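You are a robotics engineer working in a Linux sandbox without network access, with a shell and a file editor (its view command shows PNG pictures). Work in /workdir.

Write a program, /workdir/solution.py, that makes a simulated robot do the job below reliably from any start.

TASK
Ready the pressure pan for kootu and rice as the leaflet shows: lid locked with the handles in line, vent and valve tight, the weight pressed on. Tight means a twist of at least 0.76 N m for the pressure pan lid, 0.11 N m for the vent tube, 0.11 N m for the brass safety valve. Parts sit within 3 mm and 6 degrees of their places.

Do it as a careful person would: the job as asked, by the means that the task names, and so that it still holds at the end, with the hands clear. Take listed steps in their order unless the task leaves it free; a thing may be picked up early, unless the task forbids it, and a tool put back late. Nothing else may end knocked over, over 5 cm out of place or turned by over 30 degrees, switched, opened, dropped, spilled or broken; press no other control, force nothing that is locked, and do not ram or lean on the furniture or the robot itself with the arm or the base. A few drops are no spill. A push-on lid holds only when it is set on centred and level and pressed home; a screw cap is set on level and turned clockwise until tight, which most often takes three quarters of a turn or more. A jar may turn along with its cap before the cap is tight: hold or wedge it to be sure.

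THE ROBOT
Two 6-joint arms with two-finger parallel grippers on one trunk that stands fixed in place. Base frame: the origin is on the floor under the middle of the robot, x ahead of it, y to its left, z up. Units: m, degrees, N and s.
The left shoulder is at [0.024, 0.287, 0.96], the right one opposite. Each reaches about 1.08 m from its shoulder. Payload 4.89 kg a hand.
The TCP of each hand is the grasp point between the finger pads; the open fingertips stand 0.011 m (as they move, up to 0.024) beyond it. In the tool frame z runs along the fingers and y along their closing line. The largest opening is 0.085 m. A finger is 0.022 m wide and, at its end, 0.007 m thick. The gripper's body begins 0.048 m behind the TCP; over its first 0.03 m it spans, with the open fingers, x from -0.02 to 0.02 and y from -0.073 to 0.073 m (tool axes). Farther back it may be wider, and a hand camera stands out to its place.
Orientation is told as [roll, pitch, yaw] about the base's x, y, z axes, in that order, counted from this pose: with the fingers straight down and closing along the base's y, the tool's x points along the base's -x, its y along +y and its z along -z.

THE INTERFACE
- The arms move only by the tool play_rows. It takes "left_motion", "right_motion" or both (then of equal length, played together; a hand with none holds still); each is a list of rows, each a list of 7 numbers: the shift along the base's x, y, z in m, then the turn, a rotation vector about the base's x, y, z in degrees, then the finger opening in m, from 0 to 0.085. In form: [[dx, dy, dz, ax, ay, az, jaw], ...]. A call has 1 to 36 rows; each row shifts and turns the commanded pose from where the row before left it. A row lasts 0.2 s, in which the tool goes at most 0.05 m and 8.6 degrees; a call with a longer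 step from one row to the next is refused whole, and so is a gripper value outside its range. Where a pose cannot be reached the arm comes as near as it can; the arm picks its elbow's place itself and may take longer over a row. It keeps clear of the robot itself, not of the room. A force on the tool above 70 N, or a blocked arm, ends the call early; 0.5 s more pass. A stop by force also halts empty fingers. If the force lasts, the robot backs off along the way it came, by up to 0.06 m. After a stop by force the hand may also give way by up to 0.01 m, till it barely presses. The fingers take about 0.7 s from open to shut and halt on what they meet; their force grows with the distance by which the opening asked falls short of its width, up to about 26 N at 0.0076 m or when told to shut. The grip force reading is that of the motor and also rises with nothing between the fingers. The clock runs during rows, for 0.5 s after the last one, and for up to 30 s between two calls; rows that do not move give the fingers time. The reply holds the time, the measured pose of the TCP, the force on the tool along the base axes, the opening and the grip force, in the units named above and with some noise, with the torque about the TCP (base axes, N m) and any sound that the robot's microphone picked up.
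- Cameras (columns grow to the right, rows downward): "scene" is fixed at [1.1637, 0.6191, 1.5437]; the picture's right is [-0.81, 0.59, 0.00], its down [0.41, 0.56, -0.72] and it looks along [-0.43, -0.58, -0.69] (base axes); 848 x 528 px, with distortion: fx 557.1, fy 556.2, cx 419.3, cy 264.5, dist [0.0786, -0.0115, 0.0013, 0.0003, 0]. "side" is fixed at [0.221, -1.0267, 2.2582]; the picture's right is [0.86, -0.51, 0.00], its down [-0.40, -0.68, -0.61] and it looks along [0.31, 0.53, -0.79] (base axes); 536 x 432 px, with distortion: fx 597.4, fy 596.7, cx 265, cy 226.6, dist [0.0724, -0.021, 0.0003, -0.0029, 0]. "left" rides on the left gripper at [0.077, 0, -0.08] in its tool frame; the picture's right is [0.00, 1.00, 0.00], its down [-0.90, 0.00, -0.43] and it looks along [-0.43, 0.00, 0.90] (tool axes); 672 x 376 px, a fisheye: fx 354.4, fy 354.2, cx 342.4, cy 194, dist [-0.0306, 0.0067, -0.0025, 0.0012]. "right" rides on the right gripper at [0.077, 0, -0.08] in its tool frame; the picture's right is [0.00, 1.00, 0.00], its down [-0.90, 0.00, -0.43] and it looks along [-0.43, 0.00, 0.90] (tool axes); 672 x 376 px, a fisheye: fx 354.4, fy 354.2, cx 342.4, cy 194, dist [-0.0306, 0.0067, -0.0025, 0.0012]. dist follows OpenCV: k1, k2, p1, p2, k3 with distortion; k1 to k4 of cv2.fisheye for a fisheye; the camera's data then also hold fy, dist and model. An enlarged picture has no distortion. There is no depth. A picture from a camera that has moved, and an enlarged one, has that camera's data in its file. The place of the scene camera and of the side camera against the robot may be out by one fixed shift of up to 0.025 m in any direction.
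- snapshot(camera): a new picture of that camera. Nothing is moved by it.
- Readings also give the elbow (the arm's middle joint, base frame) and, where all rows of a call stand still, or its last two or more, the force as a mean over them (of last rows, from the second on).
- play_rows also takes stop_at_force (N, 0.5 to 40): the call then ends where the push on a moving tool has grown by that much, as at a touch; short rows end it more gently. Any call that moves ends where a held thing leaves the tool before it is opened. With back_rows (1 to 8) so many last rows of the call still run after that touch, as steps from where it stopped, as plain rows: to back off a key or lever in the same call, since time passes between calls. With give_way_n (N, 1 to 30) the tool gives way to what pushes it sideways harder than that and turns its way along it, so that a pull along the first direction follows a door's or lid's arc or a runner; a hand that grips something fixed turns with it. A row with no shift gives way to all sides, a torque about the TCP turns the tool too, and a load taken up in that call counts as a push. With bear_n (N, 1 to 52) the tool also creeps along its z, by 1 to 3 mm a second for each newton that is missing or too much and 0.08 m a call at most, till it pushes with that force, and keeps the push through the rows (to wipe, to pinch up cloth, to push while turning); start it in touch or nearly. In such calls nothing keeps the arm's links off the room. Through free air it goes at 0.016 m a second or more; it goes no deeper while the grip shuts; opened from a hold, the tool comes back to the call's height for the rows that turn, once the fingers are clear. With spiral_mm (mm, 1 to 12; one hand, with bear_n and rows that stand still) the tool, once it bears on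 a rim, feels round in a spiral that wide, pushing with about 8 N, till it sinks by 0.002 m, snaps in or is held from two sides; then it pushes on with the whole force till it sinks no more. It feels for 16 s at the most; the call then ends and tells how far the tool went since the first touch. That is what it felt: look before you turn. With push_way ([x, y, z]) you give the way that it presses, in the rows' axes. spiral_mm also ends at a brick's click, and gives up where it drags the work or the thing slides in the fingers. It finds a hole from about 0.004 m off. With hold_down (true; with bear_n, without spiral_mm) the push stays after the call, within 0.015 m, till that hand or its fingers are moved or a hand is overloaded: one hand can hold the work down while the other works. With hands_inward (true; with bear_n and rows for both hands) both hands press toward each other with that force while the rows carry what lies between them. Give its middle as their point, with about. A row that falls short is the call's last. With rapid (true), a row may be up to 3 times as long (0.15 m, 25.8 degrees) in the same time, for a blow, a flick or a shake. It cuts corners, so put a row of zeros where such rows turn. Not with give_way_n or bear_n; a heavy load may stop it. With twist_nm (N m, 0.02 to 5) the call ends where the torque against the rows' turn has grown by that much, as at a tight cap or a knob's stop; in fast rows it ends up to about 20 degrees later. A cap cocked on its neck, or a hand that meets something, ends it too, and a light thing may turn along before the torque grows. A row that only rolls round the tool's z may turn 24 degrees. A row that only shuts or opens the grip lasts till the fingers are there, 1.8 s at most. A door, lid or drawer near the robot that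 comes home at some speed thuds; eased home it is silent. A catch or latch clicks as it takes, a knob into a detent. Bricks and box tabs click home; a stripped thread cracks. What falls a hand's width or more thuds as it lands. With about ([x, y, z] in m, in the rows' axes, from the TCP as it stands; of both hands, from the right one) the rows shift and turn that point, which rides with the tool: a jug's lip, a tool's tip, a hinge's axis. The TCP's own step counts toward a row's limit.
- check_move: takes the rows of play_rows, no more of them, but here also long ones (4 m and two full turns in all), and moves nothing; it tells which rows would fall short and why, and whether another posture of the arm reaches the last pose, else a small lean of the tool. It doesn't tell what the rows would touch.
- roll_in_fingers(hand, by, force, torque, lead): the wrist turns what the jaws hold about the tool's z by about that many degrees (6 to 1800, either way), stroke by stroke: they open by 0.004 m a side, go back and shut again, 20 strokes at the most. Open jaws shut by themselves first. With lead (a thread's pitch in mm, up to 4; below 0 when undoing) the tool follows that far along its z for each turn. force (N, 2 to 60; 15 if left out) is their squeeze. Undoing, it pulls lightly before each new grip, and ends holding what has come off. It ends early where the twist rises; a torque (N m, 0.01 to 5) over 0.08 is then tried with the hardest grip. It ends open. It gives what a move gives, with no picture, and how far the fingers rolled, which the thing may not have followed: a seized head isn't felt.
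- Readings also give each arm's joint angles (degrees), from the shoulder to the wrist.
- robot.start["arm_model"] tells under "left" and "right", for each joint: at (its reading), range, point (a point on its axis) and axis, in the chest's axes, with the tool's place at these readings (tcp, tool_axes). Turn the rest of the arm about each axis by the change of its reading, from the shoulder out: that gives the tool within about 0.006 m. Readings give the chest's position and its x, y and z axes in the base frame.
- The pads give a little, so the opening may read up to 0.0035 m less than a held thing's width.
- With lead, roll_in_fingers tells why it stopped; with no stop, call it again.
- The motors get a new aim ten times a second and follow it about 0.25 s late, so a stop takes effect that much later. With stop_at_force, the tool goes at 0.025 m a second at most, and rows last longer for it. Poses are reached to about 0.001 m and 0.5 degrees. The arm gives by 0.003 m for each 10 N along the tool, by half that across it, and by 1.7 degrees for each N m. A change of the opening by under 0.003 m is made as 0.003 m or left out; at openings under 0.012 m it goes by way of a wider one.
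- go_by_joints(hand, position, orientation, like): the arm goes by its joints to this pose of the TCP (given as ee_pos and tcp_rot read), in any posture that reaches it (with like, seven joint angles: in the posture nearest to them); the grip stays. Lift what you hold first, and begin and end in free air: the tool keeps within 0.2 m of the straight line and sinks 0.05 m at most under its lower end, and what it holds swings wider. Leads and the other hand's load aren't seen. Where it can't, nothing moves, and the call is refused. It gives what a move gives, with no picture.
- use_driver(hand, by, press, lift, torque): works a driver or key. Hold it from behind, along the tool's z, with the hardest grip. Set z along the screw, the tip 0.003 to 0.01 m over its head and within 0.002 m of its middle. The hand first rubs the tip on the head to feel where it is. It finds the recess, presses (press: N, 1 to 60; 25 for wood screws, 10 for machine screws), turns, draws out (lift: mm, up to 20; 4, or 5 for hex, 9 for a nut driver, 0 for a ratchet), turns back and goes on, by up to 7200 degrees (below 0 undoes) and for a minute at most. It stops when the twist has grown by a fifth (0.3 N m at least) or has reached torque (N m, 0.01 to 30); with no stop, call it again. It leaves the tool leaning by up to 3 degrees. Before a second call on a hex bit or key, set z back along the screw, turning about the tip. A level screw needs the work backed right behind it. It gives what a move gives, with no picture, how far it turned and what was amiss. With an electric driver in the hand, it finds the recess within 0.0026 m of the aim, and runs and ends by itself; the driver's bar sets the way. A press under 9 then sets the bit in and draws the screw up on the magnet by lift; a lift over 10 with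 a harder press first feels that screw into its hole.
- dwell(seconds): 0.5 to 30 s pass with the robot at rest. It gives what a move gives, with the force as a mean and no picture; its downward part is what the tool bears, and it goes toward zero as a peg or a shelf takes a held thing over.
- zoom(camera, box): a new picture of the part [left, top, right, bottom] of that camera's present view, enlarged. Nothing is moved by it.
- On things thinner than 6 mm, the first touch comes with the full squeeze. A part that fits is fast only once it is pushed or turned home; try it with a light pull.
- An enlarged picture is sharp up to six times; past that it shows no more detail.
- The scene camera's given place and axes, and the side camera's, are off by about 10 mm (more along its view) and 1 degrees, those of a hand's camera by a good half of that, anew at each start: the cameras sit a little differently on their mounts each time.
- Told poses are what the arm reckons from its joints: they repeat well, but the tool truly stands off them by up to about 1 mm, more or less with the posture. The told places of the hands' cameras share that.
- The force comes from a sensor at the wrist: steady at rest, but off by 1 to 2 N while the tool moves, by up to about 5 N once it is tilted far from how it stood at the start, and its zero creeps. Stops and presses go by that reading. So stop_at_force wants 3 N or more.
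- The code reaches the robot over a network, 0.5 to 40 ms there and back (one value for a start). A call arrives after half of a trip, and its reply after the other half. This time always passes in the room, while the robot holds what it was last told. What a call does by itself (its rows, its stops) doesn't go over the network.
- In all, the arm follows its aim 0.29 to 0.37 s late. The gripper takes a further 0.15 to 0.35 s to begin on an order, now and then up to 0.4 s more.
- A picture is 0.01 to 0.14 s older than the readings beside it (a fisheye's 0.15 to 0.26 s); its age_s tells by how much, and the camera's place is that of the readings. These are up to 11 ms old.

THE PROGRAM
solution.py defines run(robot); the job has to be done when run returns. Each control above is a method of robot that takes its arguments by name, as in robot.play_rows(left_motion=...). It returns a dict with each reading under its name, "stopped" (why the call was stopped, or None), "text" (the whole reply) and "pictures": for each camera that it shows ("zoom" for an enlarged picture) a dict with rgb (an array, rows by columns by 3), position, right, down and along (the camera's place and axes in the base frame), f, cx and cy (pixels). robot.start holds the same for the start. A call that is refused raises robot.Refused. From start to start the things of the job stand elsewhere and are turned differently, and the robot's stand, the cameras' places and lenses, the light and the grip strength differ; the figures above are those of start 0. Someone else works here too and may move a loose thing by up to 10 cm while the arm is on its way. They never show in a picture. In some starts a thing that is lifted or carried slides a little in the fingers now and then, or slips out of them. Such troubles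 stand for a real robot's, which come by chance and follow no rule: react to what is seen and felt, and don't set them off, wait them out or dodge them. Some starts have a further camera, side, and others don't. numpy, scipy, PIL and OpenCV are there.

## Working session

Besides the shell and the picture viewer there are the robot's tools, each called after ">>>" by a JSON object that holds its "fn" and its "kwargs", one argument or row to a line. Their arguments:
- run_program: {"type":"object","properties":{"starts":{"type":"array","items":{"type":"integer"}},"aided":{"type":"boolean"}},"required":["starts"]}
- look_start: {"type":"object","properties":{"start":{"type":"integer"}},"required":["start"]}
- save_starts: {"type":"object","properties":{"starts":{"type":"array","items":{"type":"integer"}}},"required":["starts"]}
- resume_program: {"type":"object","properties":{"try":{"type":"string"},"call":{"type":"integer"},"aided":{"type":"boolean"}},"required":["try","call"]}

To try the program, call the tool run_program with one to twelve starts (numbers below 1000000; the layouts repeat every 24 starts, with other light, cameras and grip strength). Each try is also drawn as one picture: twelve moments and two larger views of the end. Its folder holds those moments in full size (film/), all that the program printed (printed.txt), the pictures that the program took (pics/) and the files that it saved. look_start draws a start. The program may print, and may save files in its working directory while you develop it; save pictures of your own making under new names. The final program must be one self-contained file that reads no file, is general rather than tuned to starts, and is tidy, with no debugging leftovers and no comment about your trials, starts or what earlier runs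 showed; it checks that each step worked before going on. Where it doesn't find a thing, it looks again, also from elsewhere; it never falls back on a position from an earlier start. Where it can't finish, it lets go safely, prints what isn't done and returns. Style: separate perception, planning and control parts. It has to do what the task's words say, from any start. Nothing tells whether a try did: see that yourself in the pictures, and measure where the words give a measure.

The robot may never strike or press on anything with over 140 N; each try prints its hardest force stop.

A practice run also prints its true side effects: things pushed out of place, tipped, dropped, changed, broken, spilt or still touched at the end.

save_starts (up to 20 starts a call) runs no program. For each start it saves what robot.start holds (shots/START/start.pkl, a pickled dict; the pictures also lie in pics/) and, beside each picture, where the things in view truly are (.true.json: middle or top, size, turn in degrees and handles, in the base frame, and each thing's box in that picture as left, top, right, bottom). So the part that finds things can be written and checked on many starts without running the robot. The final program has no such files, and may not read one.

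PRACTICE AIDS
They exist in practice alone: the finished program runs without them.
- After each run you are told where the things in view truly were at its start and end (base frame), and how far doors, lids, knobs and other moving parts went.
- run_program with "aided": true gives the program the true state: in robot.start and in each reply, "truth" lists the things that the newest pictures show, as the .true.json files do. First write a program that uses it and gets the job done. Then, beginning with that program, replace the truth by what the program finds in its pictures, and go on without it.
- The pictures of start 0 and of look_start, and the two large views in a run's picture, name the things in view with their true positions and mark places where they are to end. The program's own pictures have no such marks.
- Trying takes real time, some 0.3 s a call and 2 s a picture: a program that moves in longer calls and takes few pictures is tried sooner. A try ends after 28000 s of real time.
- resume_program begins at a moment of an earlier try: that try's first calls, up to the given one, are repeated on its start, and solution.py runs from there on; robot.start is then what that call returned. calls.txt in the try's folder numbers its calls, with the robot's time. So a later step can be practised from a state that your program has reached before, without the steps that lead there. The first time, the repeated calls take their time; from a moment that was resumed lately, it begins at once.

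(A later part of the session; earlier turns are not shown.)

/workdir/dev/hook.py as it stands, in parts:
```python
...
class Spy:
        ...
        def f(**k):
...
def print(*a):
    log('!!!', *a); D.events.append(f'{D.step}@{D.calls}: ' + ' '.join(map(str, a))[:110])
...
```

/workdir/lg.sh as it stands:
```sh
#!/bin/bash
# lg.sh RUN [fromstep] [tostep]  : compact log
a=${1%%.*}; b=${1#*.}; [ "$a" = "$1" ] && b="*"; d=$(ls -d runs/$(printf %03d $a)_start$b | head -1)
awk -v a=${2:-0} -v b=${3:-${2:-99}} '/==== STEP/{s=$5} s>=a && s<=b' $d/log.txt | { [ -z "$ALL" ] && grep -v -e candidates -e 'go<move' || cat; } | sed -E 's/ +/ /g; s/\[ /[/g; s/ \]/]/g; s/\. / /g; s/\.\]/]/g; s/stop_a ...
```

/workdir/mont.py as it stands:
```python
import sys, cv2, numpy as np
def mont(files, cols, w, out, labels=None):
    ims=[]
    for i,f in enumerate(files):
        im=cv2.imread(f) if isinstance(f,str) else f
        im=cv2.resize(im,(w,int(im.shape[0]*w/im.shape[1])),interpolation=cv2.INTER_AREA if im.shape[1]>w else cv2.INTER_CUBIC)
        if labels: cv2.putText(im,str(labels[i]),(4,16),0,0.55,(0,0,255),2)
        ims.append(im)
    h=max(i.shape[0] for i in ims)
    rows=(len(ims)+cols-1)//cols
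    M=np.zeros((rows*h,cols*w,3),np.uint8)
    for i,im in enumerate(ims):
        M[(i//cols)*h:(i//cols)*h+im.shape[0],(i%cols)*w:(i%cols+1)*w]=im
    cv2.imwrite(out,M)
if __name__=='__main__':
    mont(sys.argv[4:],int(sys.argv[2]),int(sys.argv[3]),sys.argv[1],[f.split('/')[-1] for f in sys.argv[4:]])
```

>>> {"fn": "run_program", "kwargs": {
  "starts": [506,508,516,517,518,519,520,521,522,523,524,525],
  "aided": true
}}

```text
start 506: the program ran to its end; ended at 1156 s after 502 calls; force stops 0; side effects: none; picture: runs/057_start506/film.png
truly, at the start (base frame, m): pressure pan middle [0.85, -0.104, 0.796], turned 179.0 degrees; lifting trivet middle [0.763, -0.316, 0.794], turned -90.0 degrees; rice pan middle [0.753, -0.514, 0.766], turned -90.0 degrees; cabbage pan middle [0.936, -0.334, 0.766], turned -90.0 degrees; flat pan cover middle [0.926, -0.514, 0.755], turned -90.0 degrees; red washer middle [0.745, 0.365, 0.754], turned -92.0 degrees; black washer middle [0.741, 0.225, 0.754], turned -92.0 degrees; pressure pan lid middle [0.901, 0.221, 0.769], turned -92.0 degrees; vent tube middle [0.743, 0.295, 0.765], turned -92.0 degrees; brass safety valve middle [0.739, 0.155, 0.752], turned -92.0 degrees; small whistle weight middle [0.737, 0.085, 0.767], turned -92.0 degrees; teal tray middle [0.841, -0.414, 0.746], turned -90.0 degrees
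truly, at the end (base frame, m): pressure pan middle [0.846, -0.101, 0.796], turned 179.0 degrees; lifting trivet middle [0.918, -0.104, 0.795], turned -2.0 degrees; rice pan middle [0.919, -0.103, 0.774], turned -90.0 degrees; cabbage pan middle [0.919, -0.103, 0.813], turned -92.0 degrees; flat pan cover middle [0.919, -0.103, 0.841], turned -92.0 degrees; red washer middle [0.913, -0.103, 0.884], turned -85.0 degrees; black washer middle [0.963, -0.103, 0.883], turned -59.0 degrees; pressure pan lid middle [0.849, -0.101, 0.87], turned 179.0 degrees; vent tube middle [0.913, -0.103, 0.906], turned -68.0 degrees; brass safety valve middle [0.963, -0.103, 0.897], turned -111.0 degrees; small whistle weight middle [0.736, 0.089, 0.767], turned -92.0 degrees
13@280: Trouble: the safety valve slipped out of the fingers.
13@316: Trouble: the safety valve was not found.
13@355: Trouble: the safety valve was not found.
13@390: Trouble: the safety valve was not found.
13@425: Trouble: the safety valve was not found.
13@455: Trouble: the left hand did not get there (stopped in row 16 (left hand): the arm was blocked; the commanded po
13@495: Trouble: the safety valve was not found.
13@502: Stopped, since the safety valve was not found. Not done: the safety valve tight; the weight pressed on. | calls 502 pics 177 3435s

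start 508: the program ran to its end; ended at 845 s after 351 calls; force stops 0; side effects: none; picture: runs/057_start508/film.png
truly, at the start (base frame, m): pressure pan middle [0.808, -0.113, 0.796], turned 180.0 degrees; lifting trivet middle [0.726, -0.324, 0.794], turned -91.0 degrees; rice pan middle [0.713, -0.522, 0.766], turned -91.0 degrees; cabbage pan middle [0.898, -0.344, 0.766], turned -91.0 degrees; flat pan cover middle [0.886, -0.524, 0.755], turned -91.0 degrees; red washer middle [0.69, 0.35, 0.754], turned -90.0 degrees; black washer middle [0.69, 0.21, 0.754], turned -90.0 degrees; pressure pan lid middle [0.85, 0.21, 0.769], turned -90.0 degrees; vent tube middle [0.69, 0.28, 0.765], turned -90.0 degrees; brass safety valve middle [0.69, 0.14, 0.752], turned -90.0 degrees; small whistle weight middle [0.689, 0.07, 0.767], turned -90.0 degrees; teal tray middle [0.8, 0.21, 0.748], turned -90.0 degrees
truly, at the end (base frame, m): pressure pan middle [0.807, -0.108, 0.796], turned 179.0 degrees; lifting trivet middle [0.874, -0.111, 0.795], turned 178.0 degrees; rice pan middle [0.875, -0.111, 0.774], turned -96.0 degrees; cabbage pan middle [0.875, -0.111, 0.813], turned -92.0 degrees; flat pan cover middle [0.875, -0.11, 0.841], turned -93.0 degrees; red washer middle [0.874, -0.11, 0.884], turned -107.0 degrees; black washer middle [0.924, -0.112, 0.883], turned -79.0 degrees; pressure pan lid middle [0.809, -0.108, 0.87], turned 179.0 degrees; vent tube middle [0.874, -0.11, 0.906], turned -92.0 degrees; brass safety valve middle [0.924, -0.111, 0.892], turned -84.0 degrees; small whistle weight middle [0.874, -0.11, 0.928], turned 41.0 degrees
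4@80: Trouble: the cabbage pan slipped out of the fingers.
4@97: Trouble: the cabbage pan is not seen well in the fingers.
9@233: The lid is locked with 1.35 N m, 0.6 degrees off the line.
11@276: The vent tube is down on its washer and holds 0.18 N m.
13@322: The safety valve is down on its washer and holds 0.18 N m.
15@351: The pressure pan is ready. | calls 351 pics 89 2024s

start 516: the program ran to its end; ended at 816 s after 321 calls; force stops 0; side effects: none; picture: runs/057_start516/film.png
truly, at the start (base frame, m): pressure pan middle [0.806, 0.11, 0.796], turned 179.0 degrees; lifting trivet middle [0.707, -0.133, 0.794], turned -90.0 degrees; rice pan middle [0.698, -0.331, 0.766], turned -90.0 degrees; cabbage pan middle [0.88, -0.15, 0.766], turned -90.0 degrees; flat pan cover middle [0.871, -0.33, 0.755], turned -90.0 degrees; red washer middle [0.688, 0.564, 0.754], turned -91.0 degrees; black washer middle [0.686, 0.424, 0.754], turned -91.0 degrees; pressure pan lid middle [0.846, 0.422, 0.769], turned -91.0 degrees; vent tube middle [0.687, 0.494, 0.765], turned -91.0 degrees; brass safety valve middle [0.685, 0.354, 0.752], turned -91.0 degrees; small whistle weight middle [0.684, 0.284, 0.767], turned -91.0 degrees; teal tray middle [0.786, -0.231, 0.746], turned -90.0 degrees; teal tray middle [0.796, 0.422, 0.748], turned -91.0 degrees
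truly, at the end (base frame, m): pressure pan middle [0.808, 0.11, 0.796], turned 178.0 degrees; lifting trivet middle [0.874, 0.107, 0.795], turned -3.0 degrees; rice pan middle [0.876, 0.107, 0.774], turned -92.0 degrees; cabbage pan middle [0.876, 0.108, 0.813], turned -93.0 degrees; flat pan cover middle [0.875, 0.107, 0.841], turned -93.0 degrees; red washer middle [0.875, 0.108, 0.884], turned -108.0 degrees; black washer middle [0.925, 0.106, 0.883], turned -37.0 degrees; pressure pan lid middle [0.81, 0.11, 0.87], turned 178.0 degrees; vent tube middle [0.874, 0.107, 0.906], turned -42.0 degrees; brass safety valve middle [0.924, 0.105, 0.892], turned 1.0 degrees; small whistle weight middle [0.874, 0.107, 0.928], turned -38.0 degrees
9@213: The lid is locked with 1.43 N m, 0.5 degrees off the line.
11@252: The vent tube is down on its washer and holds 0.18 N m.
13@295: The safety valve is down on its washer and holds 0.18 N m.
15@321: The pressure pan is ready. | calls 321 pics 87 1995s

start 517: the program ran to its end; ended at 927 s after 361 calls; force stops 0; side effects: none; picture: runs/057_start517/film.png
truly, at the start (base frame, m): pressure pan middle [0.862, 0.0, 0.796], turned -180.0 degrees; lifting trivet middle [0.77, -0.216, 0.794], turned -89.0 degrees; rice pan middle [0.765, -0.414, 0.766], turned -89.0 degrees; cabbage pan middle [0.943, -0.23, 0.766], turned -89.0 degrees; flat pan cover middle [0.938, -0.41, 0.755], turned -89.0 degrees; red washer middle [0.731, 0.47, 0.754], turned -89.0 degrees; black washer middle [0.733, 0.33, 0.754], turned -89.0 degrees; pressure pan lid middle [0.893, 0.333, 0.769], turned -89.0 degrees; vent tube middle [0.732, 0.4, 0.765], turned -89.0 degrees; brass safety valve middle [0.734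, 0.26, 0.752], turned -89.0 degrees; small whistle weight middle [0.735, 0.19, 0.767], turned -89.0 degrees; teal tray middle [0.85, -0.312, 0.746], turned -89.0 degrees; teal tray middle [0.843, 0.332, 0.748], turned -89.0 degrees
truly, at the end (base frame, m): pressure pan middle [0.861, 0.003, 0.796], turned 179.0 degrees; lifting trivet middle [0.927, 0.002, 0.795], turned -2.0 degrees; rice pan middle [0.928, 0.003, 0.774], turned -92.0 degrees; cabbage pan middle [0.928, 0.003, 0.813], turned -90.0 degrees; flat pan cover middle [0.928, 0.003, 0.841], turned -91.0 degrees; red washer middle [0.928, 0.002, 0.884], turned -77.0 degrees; black washer middle [0.977, 0.0, 0.883], turned -12.0 degrees; pressure pan lid middle [0.863, 0.003, 0.87], turned 179.0 degrees; vent tube middle [0.927, 0.002, 0.906], turned -40.0 degrees; brass safety valve middle [0.977, 0.0, 0.892], turned -86.0 degrees; small whistle weight middle [0.927, 0.002, 0.928], turned 12.0 degrees
9@213: The lid is locked with 1.44 N m, 1.2 degrees off the line.
11@257: The vent tube is down on its washer and holds 0.18 N m.
12@287: Trouble: the black washer does not go on.
13@334: The safety valve is down on its washer and holds 0.18 N m.
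15@361: The pressure pan is ready. | calls 361 pics 93 2327s

start 518: the program ran to its end; ended at 801 s after 323 calls; force stops 0; side effects: none; picture: runs/057_start518/film.png
truly, at the start (base frame, m): pressure pan middle [0.805, 0.102, 0.796], turned 177.0 degrees; lifting trivet middle [0.719, -0.12, 0.794], turned -92.0 degrees; rice pan middle [0.702, -0.318, 0.766], turned -92.0 degrees; cabbage pan middle [0.891, -0.145, 0.766], turned -92.0 degrees; flat pan cover middle [0.874, -0.324, 0.755], turned -92.0 degrees; red washer middle [0.694, 0.578, 0.754], turned -93.0 degrees; black washer middle [0.687, 0.438, 0.754], turned -93.0 degrees; pressure pan lid middle [0.847, 0.431, 0.769], turned -93.0 degrees; vent tube middle [0.69, 0.508, 0.765], turned -93.0 degrees; brass safety valve middle [0.684, 0.368, 0.752], turned -93.0 degrees; small whistle weight middle [0.68, 0.298, 0.767], turned -93.0 degrees; teal tray middle [0.797, 0.433, 0.748], turned -93.0 degrees; teal tray middle [0.793, -0.221, 0.746], turned -92.0 degrees
truly, at the end (base frame, m): pressure pan middle [0.801, 0.104, 0.796], turned 176.0 degrees; lifting trivet middle [0.868, 0.099, 0.795], turned 175.0 degrees; rice pan middle [0.868, 0.099, 0.774], turned -98.0 degrees; cabbage pan middle [0.868, 0.1, 0.813], turned -97.0 degrees; flat pan cover middle [0.868, 0.099, 0.841], turned -97.0 degrees; red washer middle [0.867, 0.099, 0.884], turned -86.0 degrees; black washer middle [0.917, 0.096, 0.883], turned -11.0 degrees; pressure pan lid middle [0.803, 0.103, 0.87], turned 176.0 degrees; vent tube middle [0.867, 0.099, 0.906], turned -38.0 degrees; brass safety valve middle [0.917, 0.096, 0.892], turned -91.0 degrees; small whistle weight middle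 [0.867, 0.099, 0.928], turned -38.0 degrees
9@204: The lid is locked with 1.33 N m, 2.6 degrees off the line.
11@250: The vent tube is down on its washer and holds 0.18 N m.
13@293: The safety valve is down on its washer and holds 0.18 N m.
15@323: The pressure pan is ready. | calls 323 pics 83 1972s

start 519: the program ran to its end; ended at 750 s after 305 calls; force stops 0; side effects: none; picture: runs/057_start519/film.png
truly, at the start (base frame, m): pressure pan middle [0.762, -0.05, 0.796], turned -180.0 degrees; lifting trivet middle [0.661, -0.272, 0.794], turned -89.0 degrees; rice pan middle [0.655, -0.47, 0.766], turned -89.0 degrees; cabbage pan middle [0.834, -0.286, 0.766], turned -89.0 degrees; flat pan cover middle [0.828, -0.466, 0.755], turned -89.0 degrees; red washer middle [0.641, 0.412, 0.754], turned -89.0 degrees; black washer middle [0.644, 0.272, 0.754], turned -89.0 degrees; pressure pan lid middle [0.804, 0.275, 0.769], turned -89.0 degrees; vent tube middle [0.642, 0.342, 0.765], turned -89.0 degrees; brass safety valve middle [0.645, 0.202, 0.752], turned -89.0 degrees; small whistle weight middle [0.647, 0.132, 0.767], turned -89.0 degrees; teal tray middle [0.741, -0.368, 0.746], turned -89.0 degrees; teal tray middle [0.754, 0.274, 0.748], turned -89.0 degrees
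truly, at the end (base frame, m): pressure pan middle [0.761, -0.044, 0.796], turned 179.0 degrees; lifting trivet middle [0.827, -0.045, 0.795], turned -2.0 degrees; rice pan middle [0.828, -0.047, 0.774], turned -90.0 degrees; cabbage pan middle [0.828, -0.046, 0.813], turned -89.0 degrees; flat pan cover middle [0.827, -0.046, 0.841], turned -90.0 degrees; red washer middle [0.827, -0.045, 0.884], turned -78.0 degrees; black washer middle [0.878, -0.047, 0.883], turned -33.0 degrees; pressure pan lid middle [0.763, -0.044, 0.87], turned 179.0 degrees; vent tube middle [0.827, -0.045, 0.906], turned -33.0 degrees; brass safety valve middle [0.877, -0.047, 0.892], turned 3.0 degrees; small whistle weight middle [0.827, -0.045, 0.928], turned -34.0 degrees; teal tray middle [0.741, -0.368, 0.746], turned -89.0 degrees; second window handle middle [0.638, 0.779, 1.277], turned to 0.0 degrees (shut 0.0, open 90.0)
truly, parts that move: second window handle turns from 0 (shut) to 90 (open) degrees: 0 at the start, 0 to 0 on the way, 0 at the end
9@192: The lid is locked with 1.42 N m, 0.3 degrees off the line.
11@238: The vent tube is down on its washer and holds 0.18 N m.
13@281: The safety valve is down on its washer and holds 0.18 N m.
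15@305: The pressure pan is ready. | calls 305 pics 79 1896s

start 520: the program ran to its end; ended at 813 s after 318 calls; force stops 0; side effects: none; picture: runs/057_start520/film.png
truly, at the start (base frame, m): pressure pan middle [0.85, 0.001, 0.796], turned -179.0 degrees; lifting trivet middle [0.772, -0.22, 0.794], turned -89.0 degrees; rice pan middle [0.766, -0.418, 0.766], turned -89.0 degrees; cabbage pan middle [0.945, -0.234, 0.766], turned -89.0 degrees; flat pan cover middle [0.939, -0.414, 0.755], turned -89.0 degrees; red washer middle [0.737, 0.455, 0.754], turned -90.0 degrees; black washer middle [0.737, 0.315, 0.754], turned -90.0 degrees; pressure pan lid middle [0.897, 0.316, 0.769], turned -90.0 degrees; vent tube middle [0.737, 0.385, 0.765], turned -90.0 degrees; brass safety valve middle [0.737, 0.245, 0.752], turned -90.0 degrees; small whistle weight middle [0.737, 0.175, 0.767], turned -90.0 degrees; teal tray middle [0.852, -0.316, 0.746], turned -89.0 degrees
truly, at the end (base frame, m): pressure pan middle [0.843, 0.006, 0.796], turned -179.0 degrees; lifting trivet middle [0.909, 0.008, 0.795], turned 1.0 degrees; rice pan middle [0.91, 0.007, 0.774], turned -85.0 degrees; cabbage pan middle [0.91, 0.009, 0.813], turned -85.0 degrees; flat pan cover middle [0.91, 0.008, 0.841], turned -88.0 degrees; red washer middle [0.91, 0.008, 0.884], turned -80.0 degrees; black washer middle [0.959, 0.007, 0.883], turned -35.0 degrees; pressure pan lid middle [0.845, 0.007, 0.87], turned -179.0 degrees; vent tube middle [0.909, 0.007, 0.906], turned -35.0 degrees; brass safety valve middle [0.959, 0.008, 0.892], turned 23.0 degrees; small whistle weight middle [0.909, 0.007, 0.928], turned 41.0 degrees
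9@208: The lid is locked with 1.30 N m, 0.9 degrees off the line.
11@249: The vent tube is down on its washer and holds 0.18 N m.
13@291: The safety valve is down on its washer and holds 0.18 N m.
15@318: The pressure pan is ready. | calls 318 pics 84 2005s

start 521: the program ran to its end; ended at 799 s after 315 calls; force stops 0; side effects: none; picture: runs/057_start521/film.png
truly, at the start (base frame, m): pressure pan middle [0.799, 0.044, 0.796], turned -177.0 degrees; lifting trivet middle [0.714, -0.189, 0.794], turned -87.0 degrees; rice pan middle [0.715, -0.387, 0.766], turned -87.0 degrees; cabbage pan middle [0.888, -0.198, 0.766], turned -87.0 degrees; flat pan cover middle [0.887, -0.378, 0.755], turned -87.0 degrees; red washer middle [0.688, 0.502, 0.754], turned -88.0 degrees; black washer middle [0.693, 0.362, 0.754], turned -88.0 degrees; pressure pan lid middle [0.853, 0.368, 0.769], turned -88.0 degrees; vent tube middle [0.691, 0.432, 0.765], turned -88.0 degrees; brass safety valve middle [0.695, 0.292, 0.752], turned -88.0 degrees; small whistle weight middle [0.698, 0.222, 0.767], turned -88.0 degrees; teal tray middle [0.803, 0.366, 0.748], turned -88.0 degrees; teal tray middle [0.797, -0.283, 0.746], turned -87.0 degrees
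truly, at the end (base frame, m): pressure pan middle [0.793, 0.048, 0.796], turned -178.0 degrees; lifting trivet middle [0.861, 0.05, 0.795], turned 1.0 degrees; rice pan middle [0.861, 0.048, 0.774], turned -83.0 degrees; cabbage pan middle [0.861, 0.049, 0.813], turned -84.0 degrees; flat pan cover middle [0.861, 0.051, 0.841], turned -86.0 degrees; red washer middle [0.86, 0.051, 0.884], turned 36.0 degrees; black washer middle [0.91, 0.052, 0.883], turned 13.0 degrees; pressure pan lid middle [0.795, 0.048, 0.87], turned -179.0 degrees; vent tube middle [0.86, 0.05, 0.906], turned 30.0 degrees; brass safety valve middle [0.91, 0.051, 0.892], turned 25.0 degrees; small whistle weight middle [0.86, 0.05, 0.928], turned -34.0 degrees
9@203: The lid is locked with 1.33 N m, 0.8 degrees off the line.
11@245: The vent tube is down on its washer and holds 0.18 N m.
13@287: The safety valve is down on its washer and holds 0.18 N m.
15@315: The pressure pan is ready. | calls 315 pics 83 1889s

start 522: the program ran to its end; ended at 845 s after 341 calls; force stops 0; side effects: none; picture: runs/057_start522/film.png
truly, at the start (base frame, m): pressure pan middle [0.759, -0.017, 0.796], turned 178.0 degrees; lifting trivet middle [0.653, -0.233, 0.794], turned -89.0 degrees; rice pan middle [0.647, -0.431, 0.766], turned -89.0 degrees; cabbage pan middle [0.827, -0.248, 0.766], turned -89.0 degrees; flat pan cover middle [0.82, -0.428, 0.755], turned -89.0 degrees; red washer middle [0.638, 0.446, 0.754], turned -90.0 degrees; black washer middle [0.638, 0.306, 0.754], turned -90.0 degrees; pressure pan lid middle [0.798, 0.306, 0.769], turned -90.0 degrees; vent tube middle [0.638, 0.376, 0.765], turned -90.0 degrees; brass safety valve middle [0.638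, 0.236, 0.752], turned -90.0 degrees; small whistle weight middle [0.638, 0.166, 0.767], turned -90.0 degrees; teal tray middle [0.748, 0.306, 0.748], turned -90.0 degrees; teal tray middle [0.733, -0.33, 0.746], turned -89.0 degrees
truly, at the end (base frame, m): pressure pan middle [0.754, -0.01, 0.796], turned 178.0 degrees; lifting trivet middle [0.822, -0.013, 0.795], turned -3.0 degrees; rice pan middle [0.822, -0.012, 0.774], turned -91.0 degrees; cabbage pan middle [0.822, -0.011, 0.813], turned -91.0 degrees; flat pan cover middle [0.821, -0.012, 0.841], turned -91.0 degrees; red washer middle [0.821, -0.013, 0.884], turned 36.0 degrees; black washer middle [0.871, -0.014, 0.883], turned -79.0 degrees; pressure pan lid middle [0.757, -0.011, 0.87], turned 179.0 degrees; vent tube middle [0.821, -0.013, 0.906], turned -42.0 degrees; brass safety valve middle [0.871, -0.014, 0.892], turned -107.0 degrees; small whistle weight middle [0.821, -0.013, 0.928], turned -34.0 degrees; teal tray middle [0.733, -0.33, 0.746], turned -89.0 degrees; teal tray middle [0.748, 0.306, 0.748], turned -90.0 degrees
2@47: Trouble: the trivet has slid in the fingers.
9@226: The lid is locked with 1.46 N m, 1.7 degrees off the line.
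11@271: The vent tube is down on its washer and holds 0.18 N m.
13@314: The safety valve is down on its washer and holds 0.18 N m.
15@341: The pressure pan is ready. | calls 341 pics 88 1994s

start 523: the program ran to its end; ended at 778 s after 319 calls; force stops 0; side effects: none; picture: runs/057_start523/film.png
truly, at the start (base frame, m): pressure pan middle [0.797, 0.007, 0.796], turned 176.0 degrees; lifting trivet middle [0.713, -0.223, 0.794], turned -89.0 degrees; rice pan middle [0.706, -0.421, 0.766], turned -89.0 degrees; cabbage pan middle [0.886, -0.238, 0.766], turned -89.0 degrees; flat pan cover middle [0.879, -0.419, 0.755], turned -89.0 degrees; red washer middle [0.676, 0.466, 0.754], turned -87.0 degrees; black washer middle [0.683, 0.326, 0.754], turned -87.0 degrees; pressure pan lid middle [0.842, 0.334, 0.769], turned -87.0 degrees; vent tube middle [0.679, 0.396, 0.765], turned -87.0 degrees; brass safety valve middle [0.686, 0.256, 0.752], turned -87.0 degrees; small whistle weight middle [0.689, 0.186, 0.767], turned -87.0 degrees; teal tray middle [0.792, -0.32, 0.746], turned -89.0 degrees; teal tray middle [0.792, 0.331, 0.748], turned -87.0 degrees
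truly, at the end (base frame, m): pressure pan middle [0.795, 0.012, 0.796], turned 175.0 degrees; lifting trivet middle [0.862, 0.007, 0.795], turned -5.0 degrees; rice pan middle [0.863, 0.008, 0.774], turned -94.0 degrees; cabbage pan middle [0.862, 0.008, 0.813], turned -94.0 degrees; flat pan cover middle [0.861, 0.007, 0.841], turned -94.0 degrees; red washer middle [0.861, 0.006, 0.884], turned 36.0 degrees; black washer middle [0.912, 0.001, 0.883], turned -76.0 degrees; pressure pan lid middle [0.798, 0.014, 0.87], turned 173.0 degrees; vent tube middle [0.862, 0.006, 0.906], turned 30.0 degrees; brass safety valve middle [0.911, 0.0, 0.892], turned 26.0 degrees; small whistle weight middle [0.862, 0.006, 0.928], turned -32.0 degrees
9@207: The lid is locked with 1.51 N m, 0.1 degrees off the line.
11@248: The vent tube is down on its washer and holds 0.18 N m.
13@290: The safety valve is down on its washer and holds 0.18 N m.
15@319: The pressure pan is ready. | calls 319 pics 81 1847s

start 524: the program ran to its end; ended at 803 s after 319 calls; force stops 0; side effects: none; picture: runs/057_start524/film.png
truly, at the start (base frame, m): pressure pan middle [0.807, 0.044, 0.796], turned 179.0 degrees; lifting trivet middle [0.725, -0.172, 0.794], turned -93.0 degrees; rice pan middle [0.704, -0.369, 0.766], turned -93.0 degrees; cabbage pan middle [0.897, -0.2, 0.766], turned -93.0 degrees; flat pan cover middle [0.877, -0.379, 0.755], turned -93.0 degrees; red washer middle [0.687, 0.505, 0.754], turned -90.0 degrees; black washer middle [0.687, 0.365, 0.754], turned -90.0 degrees; pressure pan lid middle [0.847, 0.366, 0.769], turned -90.0 degrees; vent tube middle [0.687, 0.435, 0.765], turned -90.0 degrees; brass safety valve middle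 [0.687, 0.295, 0.752], turned -90.0 degrees; small whistle weight middle [0.687, 0.225, 0.767], turned -90.0 degrees
truly, at the end (base frame, m): pressure pan middle [0.807, 0.047, 0.796], turned 178.0 degrees; lifting trivet middle [0.875, 0.045, 0.795], turned 177.0 degrees; rice pan middle [0.875, 0.046, 0.774], turned -96.0 degrees; cabbage pan middle [0.876, 0.046, 0.813], turned -96.0 degrees; flat pan cover middle [0.875, 0.045, 0.841], turned -96.0 degrees; red washer middle [0.874, 0.044, 0.884], turned -104.0 degrees; black washer middle [0.924, 0.042, 0.883], turned -35.0 degrees; pressure pan lid middle [0.809, 0.047, 0.87], turned 178.0 degrees; vent tube middle [0.874, 0.045, 0.906], turned -37.0 degrees; brass safety valve middle [0.924, 0.043, 0.892], turned -80.0 degrees; small whistle weight middle [0.874, 0.045, 0.928], turned -35.0 degrees
9@205: The lid is locked with 1.40 N m, 2.1 degrees off the line.
11@247: The vent tube is down on its washer and holds 0.18 N m.
13@292: The safety valve is down on its washer and holds 0.18 N m.
15@319: The pressure pan is ready. | calls 319 pics 83 1963s

start 525: the program ran to its end; ended at 822 s after 320 calls; force stops 0; side effects: none; picture: runs/057_start525/film.png
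truly, at the start (base frame, m): pressure pan middle [0.862, 0.0, 0.796], turned -180.0 degrees; lifting trivet middle [0.762, -0.238, 0.794], turned -86.0 degrees; rice pan middle [0.765, -0.436, 0.766], turned -86.0 degrees; cabbage pan middle [0.936, -0.244, 0.766], turned -86.0 degrees; flat pan cover middle [0.938, -0.424, 0.755], turned -86.0 degrees; red washer middle [0.726, 0.462, 0.754], turned -86.0 degrees; black washer middle [0.736, 0.322, 0.754], turned -86.0 degrees; pressure pan lid middle [0.896, 0.334, 0.769], turned -86.0 degrees; vent tube middle [0.731, 0.392, 0.765], turned -86.0 degrees; brass safety valve middle [0.741, 0.252, 0.752], turned -86.0 degrees; small whistle weight middle [0.746, 0.182, 0.767], turned -86.0 degrees; teal tray middle [0.846, 0.33, 0.748], turned -86.0 degrees
truly, at the end (base frame, m): pressure pan middle [0.862, 0.004, 0.796], turned 179.0 degrees; lifting trivet middle [0.929, 0.002, 0.795], turned -1.0 degrees; rice pan middle [0.929, 0.003, 0.774], turned -89.0 degrees; cabbage pan middle [0.929, 0.004, 0.813], turned -87.0 degrees; flat pan cover middle [0.929, 0.004, 0.841], turned -88.0 degrees; red washer middle [0.929, 0.004, 0.884], turned 17.0 degrees; black washer middle [0.979, 0.002, 0.883], turned -28.0 degrees; pressure pan lid middle [0.864, 0.005, 0.87], turned 179.0 degrees; vent tube middle [0.929, 0.003, 0.906], turned -42.0 degrees; brass safety valve middle [0.979, 0.003, 0.892], turned 23.0 degrees; small whistle weight middle [0.929, 0.003, 0.928], turned 30.0 degrees
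9@209: The lid is locked with 1.51 N m, 0.5 degrees off the line.
11@252: The vent tube is down on its washer and holds 0.18 N m.
13@291: The safety valve is down on its washer and holds 0.18 N m.
15@320: The pressure pan is ready. | calls 320 pics 84 1962s
```

```bash
cd /workdir && mkdir -p tmp/keep/057_start506 && cp runs/057_start506/pics/* tmp/keep/057_start506/; ALL=1 ./lg.sh 57.506 13 | cut -c1-250 | grep -v candidates | sed -n '1,16p'; echo ...; ALL=1 ./lg.sh 57.506 13 | cut -c1-420 | grep -v candidates | grep -B5 -A4 "arm was blocked" | head -14; echo; ./lg.sh 57.517 12 | cut -c1-300 | grep -v -e refine -e locate -e settle | sed 's/stopped in row 5 (left hand): //; s/; the commanded pose is now the measured one//'
```

```text
[261 598s] ==== STEP 13 the safety valve tight
[262 603s] L go<move [759.1 110 835.9] [-0.4 -0.2 -59.8] w85.1 F [0.6 0.6 0.5] => PAN[736.6 -69.3 740] y178 t0 RED_WASHER[737 -69 883] y-85 t0
[263 603s] #124 resting_pose VALVE 072_zoom [738.8 159.1 744.1] y-60.0 t0.0 e0.76 c0.93 dg [10.4 -5.7 0.1] err [0.8 0.1 0.1] 0.0 0.2s
[264 608s] L go<move [738.1 160 797] [-0.1 0.4 59.7] w40.3 F [0 1 0.4] 
[265 608s] #125 refine VALVE 073_zoom [738.7 159.1 744.5] y60.0 t0.0 e0.72 c0.93 dg [-0.1 0 0.4] err [0.7 0.1 0.5] -0.0 0.1s
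[265 608s] #126 locate VALVE 073_zoom [738.9 159.5 743.8] y60.0 t0.0 e0.70 c0.82 dg [0.2 0.4 -0.7] err [0.9 0.5 -0.2] -0.0 0.1s
[266 610s] L lower_to<grasp {sf: 4.0} [738.6 158.8 770.4] [-0.1 0.4 59.7] w40.3 F [-0.5 0.3 1.1] => RED_WASHER[737 -69 883] y-86 t0
[267 612s] L shut<grasp [738.6 158.8 770.5] [-0.1 0.4 59.7] w24.7 F [-0.5 0.3 1] => VALVE[739 159 744] y-92 t0
[268 614s] L go<rise [738.5 158.7 794.9] [0.3 0.3 59.7] w24.7 F [-0.7 1 -0.3] => VALVE[739 159 769] y-92 t0
[269 618s] L go<move [788.4 -70.5 937.4] [-0.3 0.2 54.8] w24.7 F [0.3 0.7 -0.5] => VALVE[789 -71 911] y-97 t0
[270 618s] #127 held_pose VALVE 074_zoom [788.6 -70.3 911.4] y55.1 t0.3 e0.63 c0.79 dg [-0.2 -0.1 -0] err [-0.4 0.7 0.4] 0.0 0.3s
[271 620s] L go<slip_over [788.8 -69.4 921.9] [-0.2 0.7 54.8] w24.7 F [0 0.8 0.1] => VALVE[789 -70 895] y-97 t0
[272 622s] L settle<slip_over [788.8 -69.4 921.7] [-0.2 0.7 54.8] w24.7 F [0.2 0.6 0.1] 
[273 624s] L settle<slip_over [788 -70.3 921.1] [-0.2 0.7 54.8] w24.7 F [-0.2 0.9 -0.2] => VALVE[788 -71 895] y-97 t0
[274 625s] L settle<slip_over [787.9 -68.8 921.5] [-0.2 0.7 54.8] w24.7 F [-0.2 0.1 -0.5] => VALVE[788 -69 895] y-97 t0
[275 627s] L settle<slip_over [788.3 -70.4 921.4] [-0.2 0.7 54.8] w24.7 F [0.6 1.1 0.9] => VALVE[788 -71 895] y-97 t0
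...
[450 1026s] #409 resting_pose VALVE 156_zoom [687.3 26.7 740] y0.0 t0.0 e0.11 c0.48 dg [1.7 5.9 -4] err [-98.7 98.7 -149] 0.0 2.4s
[451 1031s] L go<move [840.5 -23.1 887.5] [0 0 0] w85.1 F [-0.5 0.9 1] => RICE[742 -71 752] y-90 t0 VENT[736 -70 885] y-69 t0
[452 1031s] #410 resting_pose VALVE 157_zoom [887.2 -79.1 740] y-0.0 t0.0 e0.16 c0.03 dg [15.3 -2.7 -4] err [101.2 -7.1 -149] -0.0 3.0s
[453 1036s] L go<move [848.8 23.7 888.6] [0 -0.1 0] w85.1 F [-0.8 0.8 1.4] 
[454 1036s] #411 resting_pose VALVE 158_zoom [791.8 30.5 740] y0.0 t0.0 e0.16 c0.28 dg [5.7 6.6 -4] err [5.8 102.5 -149] 0.0 2.9s
[455 1042s] L go<move [932.2 627.5 888.9] [0.1 0 -0.1] w85.5 F [-0.9 -0.2 2.4] {stopped: stopped in row 16 (left hand): the arm was blocked; the commanded pose is now the measured one, the left forearm leant on something, up : , stops so far: 1} => VENT[736 -70 885] y-68 t0
[455 1042s] !!! Trouble: the left hand did not get there (stopped in row 16 (left hand): the arm was blocked; the commanded pose is now the measured one).
[456 1044s] L go<rise [930.4 625.4 899.5] [-0.2 0.6 -0.2] w85.1 F [-1 0.5 1.3] {stopped: stopped in row 4 (left hand): the arm was blocked (forearm on something outside); the commanded pose is now the measured one, the left forearm leant on something, up : , stops so far: 2} => VENT[736 -70 885] y-69 t0
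[457 1048s] L go<move [842.8 -16.3 890] [-0.1 0 -0.1] w85.1 F [-0.4 0.1 0.9] {the left forearm leant on something, up : , stops so far: 2} 
[458 1050s] L go<move [844.2 -15.8 887.8] [-0.1 0 -0.1] w85.1 F [-1.1 0.1 1.1] {stops so far: 2} 
[459 1050s] #412 resting_pose VALVE 159_zoom [881.8 -51.8 744] y-0.0 t0.0 e0.07 c0.17 dg [15.8 11.9 -0] err [95.8 20.2 -145] -0.0 2.8s
[460 1055s] L go<move [779.4 -47.2 1019.7] [0.3 -0.3 0.4] w85.1 F [-1.1 0.9 1.1] {stops so far: 2} => RICE[742 -70 752] y-90 t0

[257 616s] ==== STEP 12 the black washer on its stud
[263 624s] #135 resting_pose BLACK_WASHER 075_zoom [733.1 329.5 753.2] y-0.0 t0.0 e0.93 c0.95 dg [6.5 1.1 0.2] err [0.1 -0.5 0.2] -0.0 0.3s
[266 629s] L lower_to<grasp {sf: 4.0} [733.6 329.7 771.2] [-0.2 0.1 0] w40.8 F [-1.2 -0.1 0.5] 
[267 631s] L shut<grasp [733.6 329.7 771.2] [-0.2 0.1 0] w26.0 F [-0.9 -0.3 0.7] => BLACK_WASHER[733 331 753] y-89 t0
[268 632s] L go<rise [733.2 330 795.9] [-0.2 0.1 0] w26.0 F [-0.8 -0.4 0.3] => BLACK_WASHER[733 331 778] y-89 t0
[270 638s] #138 held_pose BLACK_WASHER 077_zoom [847 21.7 916.4] y54.8 t3.0 e0.98 c0.48 dg [0.8 1.3 3.7] err [0 -0.3 -0.6] 0.0 0.3s
[271 640s] L go<slip_over [845.9 20.4 910.3] [-0.1 2.9 54.8] w24.0 F [-0.5 -0.4 0.5] => BLACK_WASHER[846 21 897] y-13 t1
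[272 642s] L lower_to<slip_over {sf: 3} [846 20.2 906.7] [-0.1 2.9 54.8] w24.0 F [-0.5 -0.2 1.5] {stopped: touch} => BLACK_WASHER[846 21 893] y-13 t1
[273 652s] L slip_over<put_washer {bear_n: 5, spiral_mm: 2} [847.2 20.6 906.8] [0.1 3.2 54.5] w24.0 F [-0.7 0.2 5.3] {stopped: it sank and bears again, or is held from two sides, the left tool went since the first touch: [0.00
[274 653s] L go<rise [847.3 20.7 918.4] [0.1 3.1 54.5] w24.0 F [-0.7 -0.3 0.4] => BLACK_WASHER[848 21 905] y-13 t1
[276 656s] #139 held_pose BLACK_WASHER 078_zoom [846.3 20.7 912] y55.0 t0.1 e0.98 c0.90 dg [0.3 0 0] err [0.3 -0.3 -1] 0.0 0.2s
[277 658s] L go<slip_over [845.7 20.4 910.8] [0 3.1 55] w24.0 F [-0.5 -0.1 0.4] => BLACK_WASHER[846 21 897] y-13 t1
[278 660s] L lower_to<slip_over {sf: 3} [845.9 20.5 906.7] [0 3.1 55] w24.0 F [-0.4 -0.7 1.2] {stopped: touch} => BLACK_WASHER[846 21 893] y-13 t1
[279 677s] L slip_over<put_washer {bear_n: 5, spiral_mm: 3} [844.4 20.4 906.5] [-0.5 3 53.9] w23.6 F [-0.5 -0.2 5.1] {the left tool went since the first touch: [-0.0012, 0.0, -0.0001]} => PAN[794.6 21.7 740] y178 t0 TRIVET[795 22 745] y-3 t0 RICE[796 23 752] y-93 t0 CABBAGE[796 23 791] y-91 t0 COVER
[280 679s] L go<rise [845 21.7 915.9] [-0.5 3 52.9] w23.6 F [-0.9 0.1 0.1] => BLACK_WASHER[845 22 902] y-15 t0
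[281 680s] L go<rise [844.3 20 918.7] [-0.5 3 53.9] w23.6 F [-0.6 0.1 0.5] => BLACK_WASHER[845 21 905] y-14 t0
[283 682s] #140 held_pose BLACK_WASHER 079_zoom [846.2 21.1 911.6] y54.9 t0.0 e0.98 c0.85 dg [-0.1 -0.1 0] err [0.2 0.1 -0.4] 0.0 0.1s
[284 684s] L go<slip_over [845.6 20.7 910.7] [-0.2 3 54.9] w23.6 F [-0.6 0 0.5] => PAN[795.6 21.7 740] y178 t0 BLACK_WASHER[846 21 897] y-13 t1
[285 686s] L lower_to<slip_over {sf: 3} [845.4 20.8 907.1] [-0.2 3 54.9] w23.6 F [-0.2 -0.5 1.3] {stopped: touch} => BLACK_WASHER[846 21 893] y-13 t1
[286 691s] L slip_over<put_washer {bear_n: 5, spiral_mm: 4} [842.9 19.4 906.6] [-0.6 2.9 54.9] w23.6 F [-1.2 -0.2 5.1] {stopped: it sank and bears again, or is held from two sides, the left tool went since the first touch: [-0
[287 693s] L go<rise [842.9 18.9 918.5] [-0.7 2.9 54.9] w23.6 F [-0.6 0 0.5] => PAN[795.6 21.7 740] y178 t0 BLACK_WASHER[843 20 905] y-13 t0
[287 693s] !!! Trouble: the black washer does not go on.
[288 694s] L go<rise [842.9 19 948.9] [-0.7 2.9 54.9] w23.6 F [-0.8 -0.3 0.2] => BLACK_WASHER[843 20 935] y-13 t0
[290 701s] L go<set_down [732.4 329.5 792.5] [-0.4 3.2 0] w23.6 F [-1 -0.1 0.2] => BLACK_WASHER[732 330 779] y-68 t1
[291 703s] L lower_to<set_down {sf: 5.0} [733 329.9 775.9] [-0.4 3.2 0] w23.6 F [-1.1 0 0.1] => BLACK_WASHER[733 330 762] y-68 t1
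[292 705s] L lower_to<set_down {sf: 4.0} [732.5 328.9 768.7] [-0.4 3.2 0] w23.6 F [-0.4 -0.2 0.7] {stopped: touch} => BLACK_WASHER[733 330 755] y-68 t1
[293 707s] L open<put_down [732.5 328.9 768.7] [-0.4 3.2 0] w40.0 F [-0.6 -0.2 0.5] => BLACK_WASHER[733 329 753] y-67 t0
[294 708s] L go<rise [732.8 329.1 792.5] [-0.4 3.2 0] w40.0 F [-1.1 -0.3 0.2] 
[300 718s] #145 resting_pose BLACK_WASHER 082_zoom [732.6 329 753.3] y0.0 t0.0 e0.91 c0.85 dg [-0.5 -0.4 0.3] err [-0.4 -0 0.3] 0.0 0.2s
[303 722s] L lower_to<grasp {sf: 4.0} [732.4 329.1 771.1] [0 0.1 0.2] w40.0 F [-0.9 -0.1 -0.1] 
[304 724s] L shut<grasp [732.4 329.2 771.2] [0 0.1 0.2] w24.0 F [-1 0 0.1] => BLACK_WASHER[733 330 753] y-67 t0
[305 726s] L go<rise [732.2 329.1 795.9] [0 0.1 0.2] w24.0 F [-0.9 -0.1 -0.2] => BLACK_WASHER[732 330 778] y-67 t0
[307 732s] #148 held_pose BLACK_WASHER 084_zoom [845.6 18.9 913.8] y54.9 t0.6 e0.98 c0.94 dg [0.2 0.5 1.1] err [-0.4 -0.1 -0.2] 0.0 0.2s
[308 734s] L go<slip_over [844.7 18.9 914.8] [0 0.8 55] w24.0 F [-0.6 -0.2 0] => BLACK_WASHER[845 19 898] y-13 t1
[310 738s] L lower_to<slip_over {sf: 3} [844.3 18.9 906.7] [0 0.8 55] w24.0 F [-1 0.3 0.1] => BLACK_WASHER[845 19 890] y-13 t1
[311 739s] L open<leave [844.2 18.8 905.9] [0 0.8 55] w36.0 F [-0.8 0 0.5] => BLACK_WASHER[845 19 882] y-12 t0
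[312 741s] L go<rise [844.8 18.8 936.6] [0 0.8 55] w36.0 F [-1 0.4 0.1] 
```

```bash
cd /workdir && ALL=1 ./lg.sh 57.506 13 | cut -c1-330 | grep -v candidates | sed -n '17,30p'; python3 - <<'E'
import sys; sys.path.insert(0,'/workdir')
from mont import mont
import cv2,glob
d='/workdir/runs/057_start506/'
print(sorted(x.split('/')[-1] for x in glob.glob(d+'film/*')), sorted(glob.glob(d+'pics/000*png')))
fs=sorted(glob.glob(d+'pics/000*png'))+sorted(glob.glob(d+'film/*'))[-2:]
mont([cv2.resize(cv2.imread(f),(640,400)) for f in fs],3,620,'/workdir/tmp/a.png',[f.split('/')[-1] for f in fs])
E
```

```text
[276 629s] L lower_to<slip_over {sf: 3} [787.6 -69.8 918.6] [-0.2 0.7 54.8] w24.7 F [-0.7 1.3 0.6] {stopped: touch} => VALVE[788 -70 892] y-97 t0
[277 646s] L slip_over<screw_on {bear_n: 5, spiral_mm: 2} [787.1 -68.8 914.8] [-0.3 0.5 54.3] w24.7 F [0.7 0.6 4] {the left tool went since the first touch: [-0.0004, 0.001, -0.0007]} => PAN[736.6 -68.2 740] y179 t0 TRIVET[738 -68 745] y-2 t0 RICE[737 -67 752] y-89 t0 CABBAGE[739 -67 791] y-92 t0 COVER[738 -68 830] y-92 t0 RED_W
[278 648s] L go<rise [786.3 -68.6 915.4] [0.1 0.5 54.4] w24.7 F [2.5 -0.2 -12.6] => PAN[736.6 -67.2 739] y179 t0 TRIVET[737 -68 745] y-1 t0 CABBAGE[738 -67 791] y-92 t0 COVER[738 -68 830] y-92 t0 RED_WASHER[736 -68 884] y-85 t0 BLACK_WASHER[786 -69 883] y-57 t0 VENT[736 -68 886] y-69 t0 VALVE[786 -69 890] y-100 t0
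[279 649s] L go<rise [785.8 -68.8 926.2] [-0.2 0.6 54.4] w25.1 F [-3.3 0.6 -19.1] => PAN[739.6 -68.2 746] y179 t3 TRIVET[741 -68 754] y-2 t3 RICE[742 -67 761] y-89 t3 CABBAGE[741 -68 800] y-92 t3 COVER[739 -68 838.5] y-92 t3 RED_WASHER[736 -68 892] y-85 t3 BLACK_WASHER[786 -69 894] y-57 t3 LID[736.5 -68.1 851] y179 t3 VENT[735 -
[280 651s] L go<move [788.7 -69.9 958.6] [-0.4 0.5 54.4] w0.0 F [0.3 1 -0.1] {stopped: stopped in row 6 (left hand): the held thing left the tool; the commanded pose is now the measured one} => PAN[738.6 -70.3 740] y178 t0 TRIVET[743 -72 745] y-2 t0 RICE[745 -71 752] y-90 t0 CABBAGE[744 -71 791] y-93 t0 COVER[745 -71 830] y-93 t
[280 651s] !!! Trouble: the safety valve slipped out of the fingers.
[281 652s] L open<recover [788.7 -69.9 958.5] [-0.4 0.5 54.4] w12.9 F [-0.1 1.2 0] 
[282 654s] L go<rise [783.1 -66.7 998.7] [-0.4 0.5 54.4] w12.9 F [0.1 1.2 0] 
[283 657s] L go<move [728.2 -69.3 1019.7] [0 0 0] w85.1 F [-0 1.4 0.1] 
[285 661s] L go<move [660 320.6 1019.9] [0 0 0] w85.1 F [0.1 0.9 -0.1] 
[287 664s] L go<move [659.9 499.9 1020.1] [0 0 0] w85.1 F [0.3 1.1 0.8] => RICE[744 -71 752] y-90 t0
[289 668s] L go<move [660.2 139.7 1020] [0 0 0] w85.1 F [-0.5 1.4 0.1] 
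[291 672s] L go<move [800.3 419.8 1020] [0 0 0] w85.1 F [-0.1 1.1 0.2] 
[293 675s] L go<move [799.8 239.7 1020] [0 0 0] w85.1 F [-0.8 0.8 0.7] 
['00_0s.png', '01_43s.png', '02_72s.png', '03_116s.png', '04_167s.png', '05_245s.png', '06_308s.png', '07_425s.png', '08_683s.png', '09_899s.png', '10_1004s.png', '11_1156s.png'] ['/workdir/runs/057_start506/pics/000_left.png', '/workdir/runs/057_start506/pics/000_right.png', '/workdir/runs/057_start506/pics/000_scene.png', '/workdir/runs/057_start506/pics/000_side.png']
```

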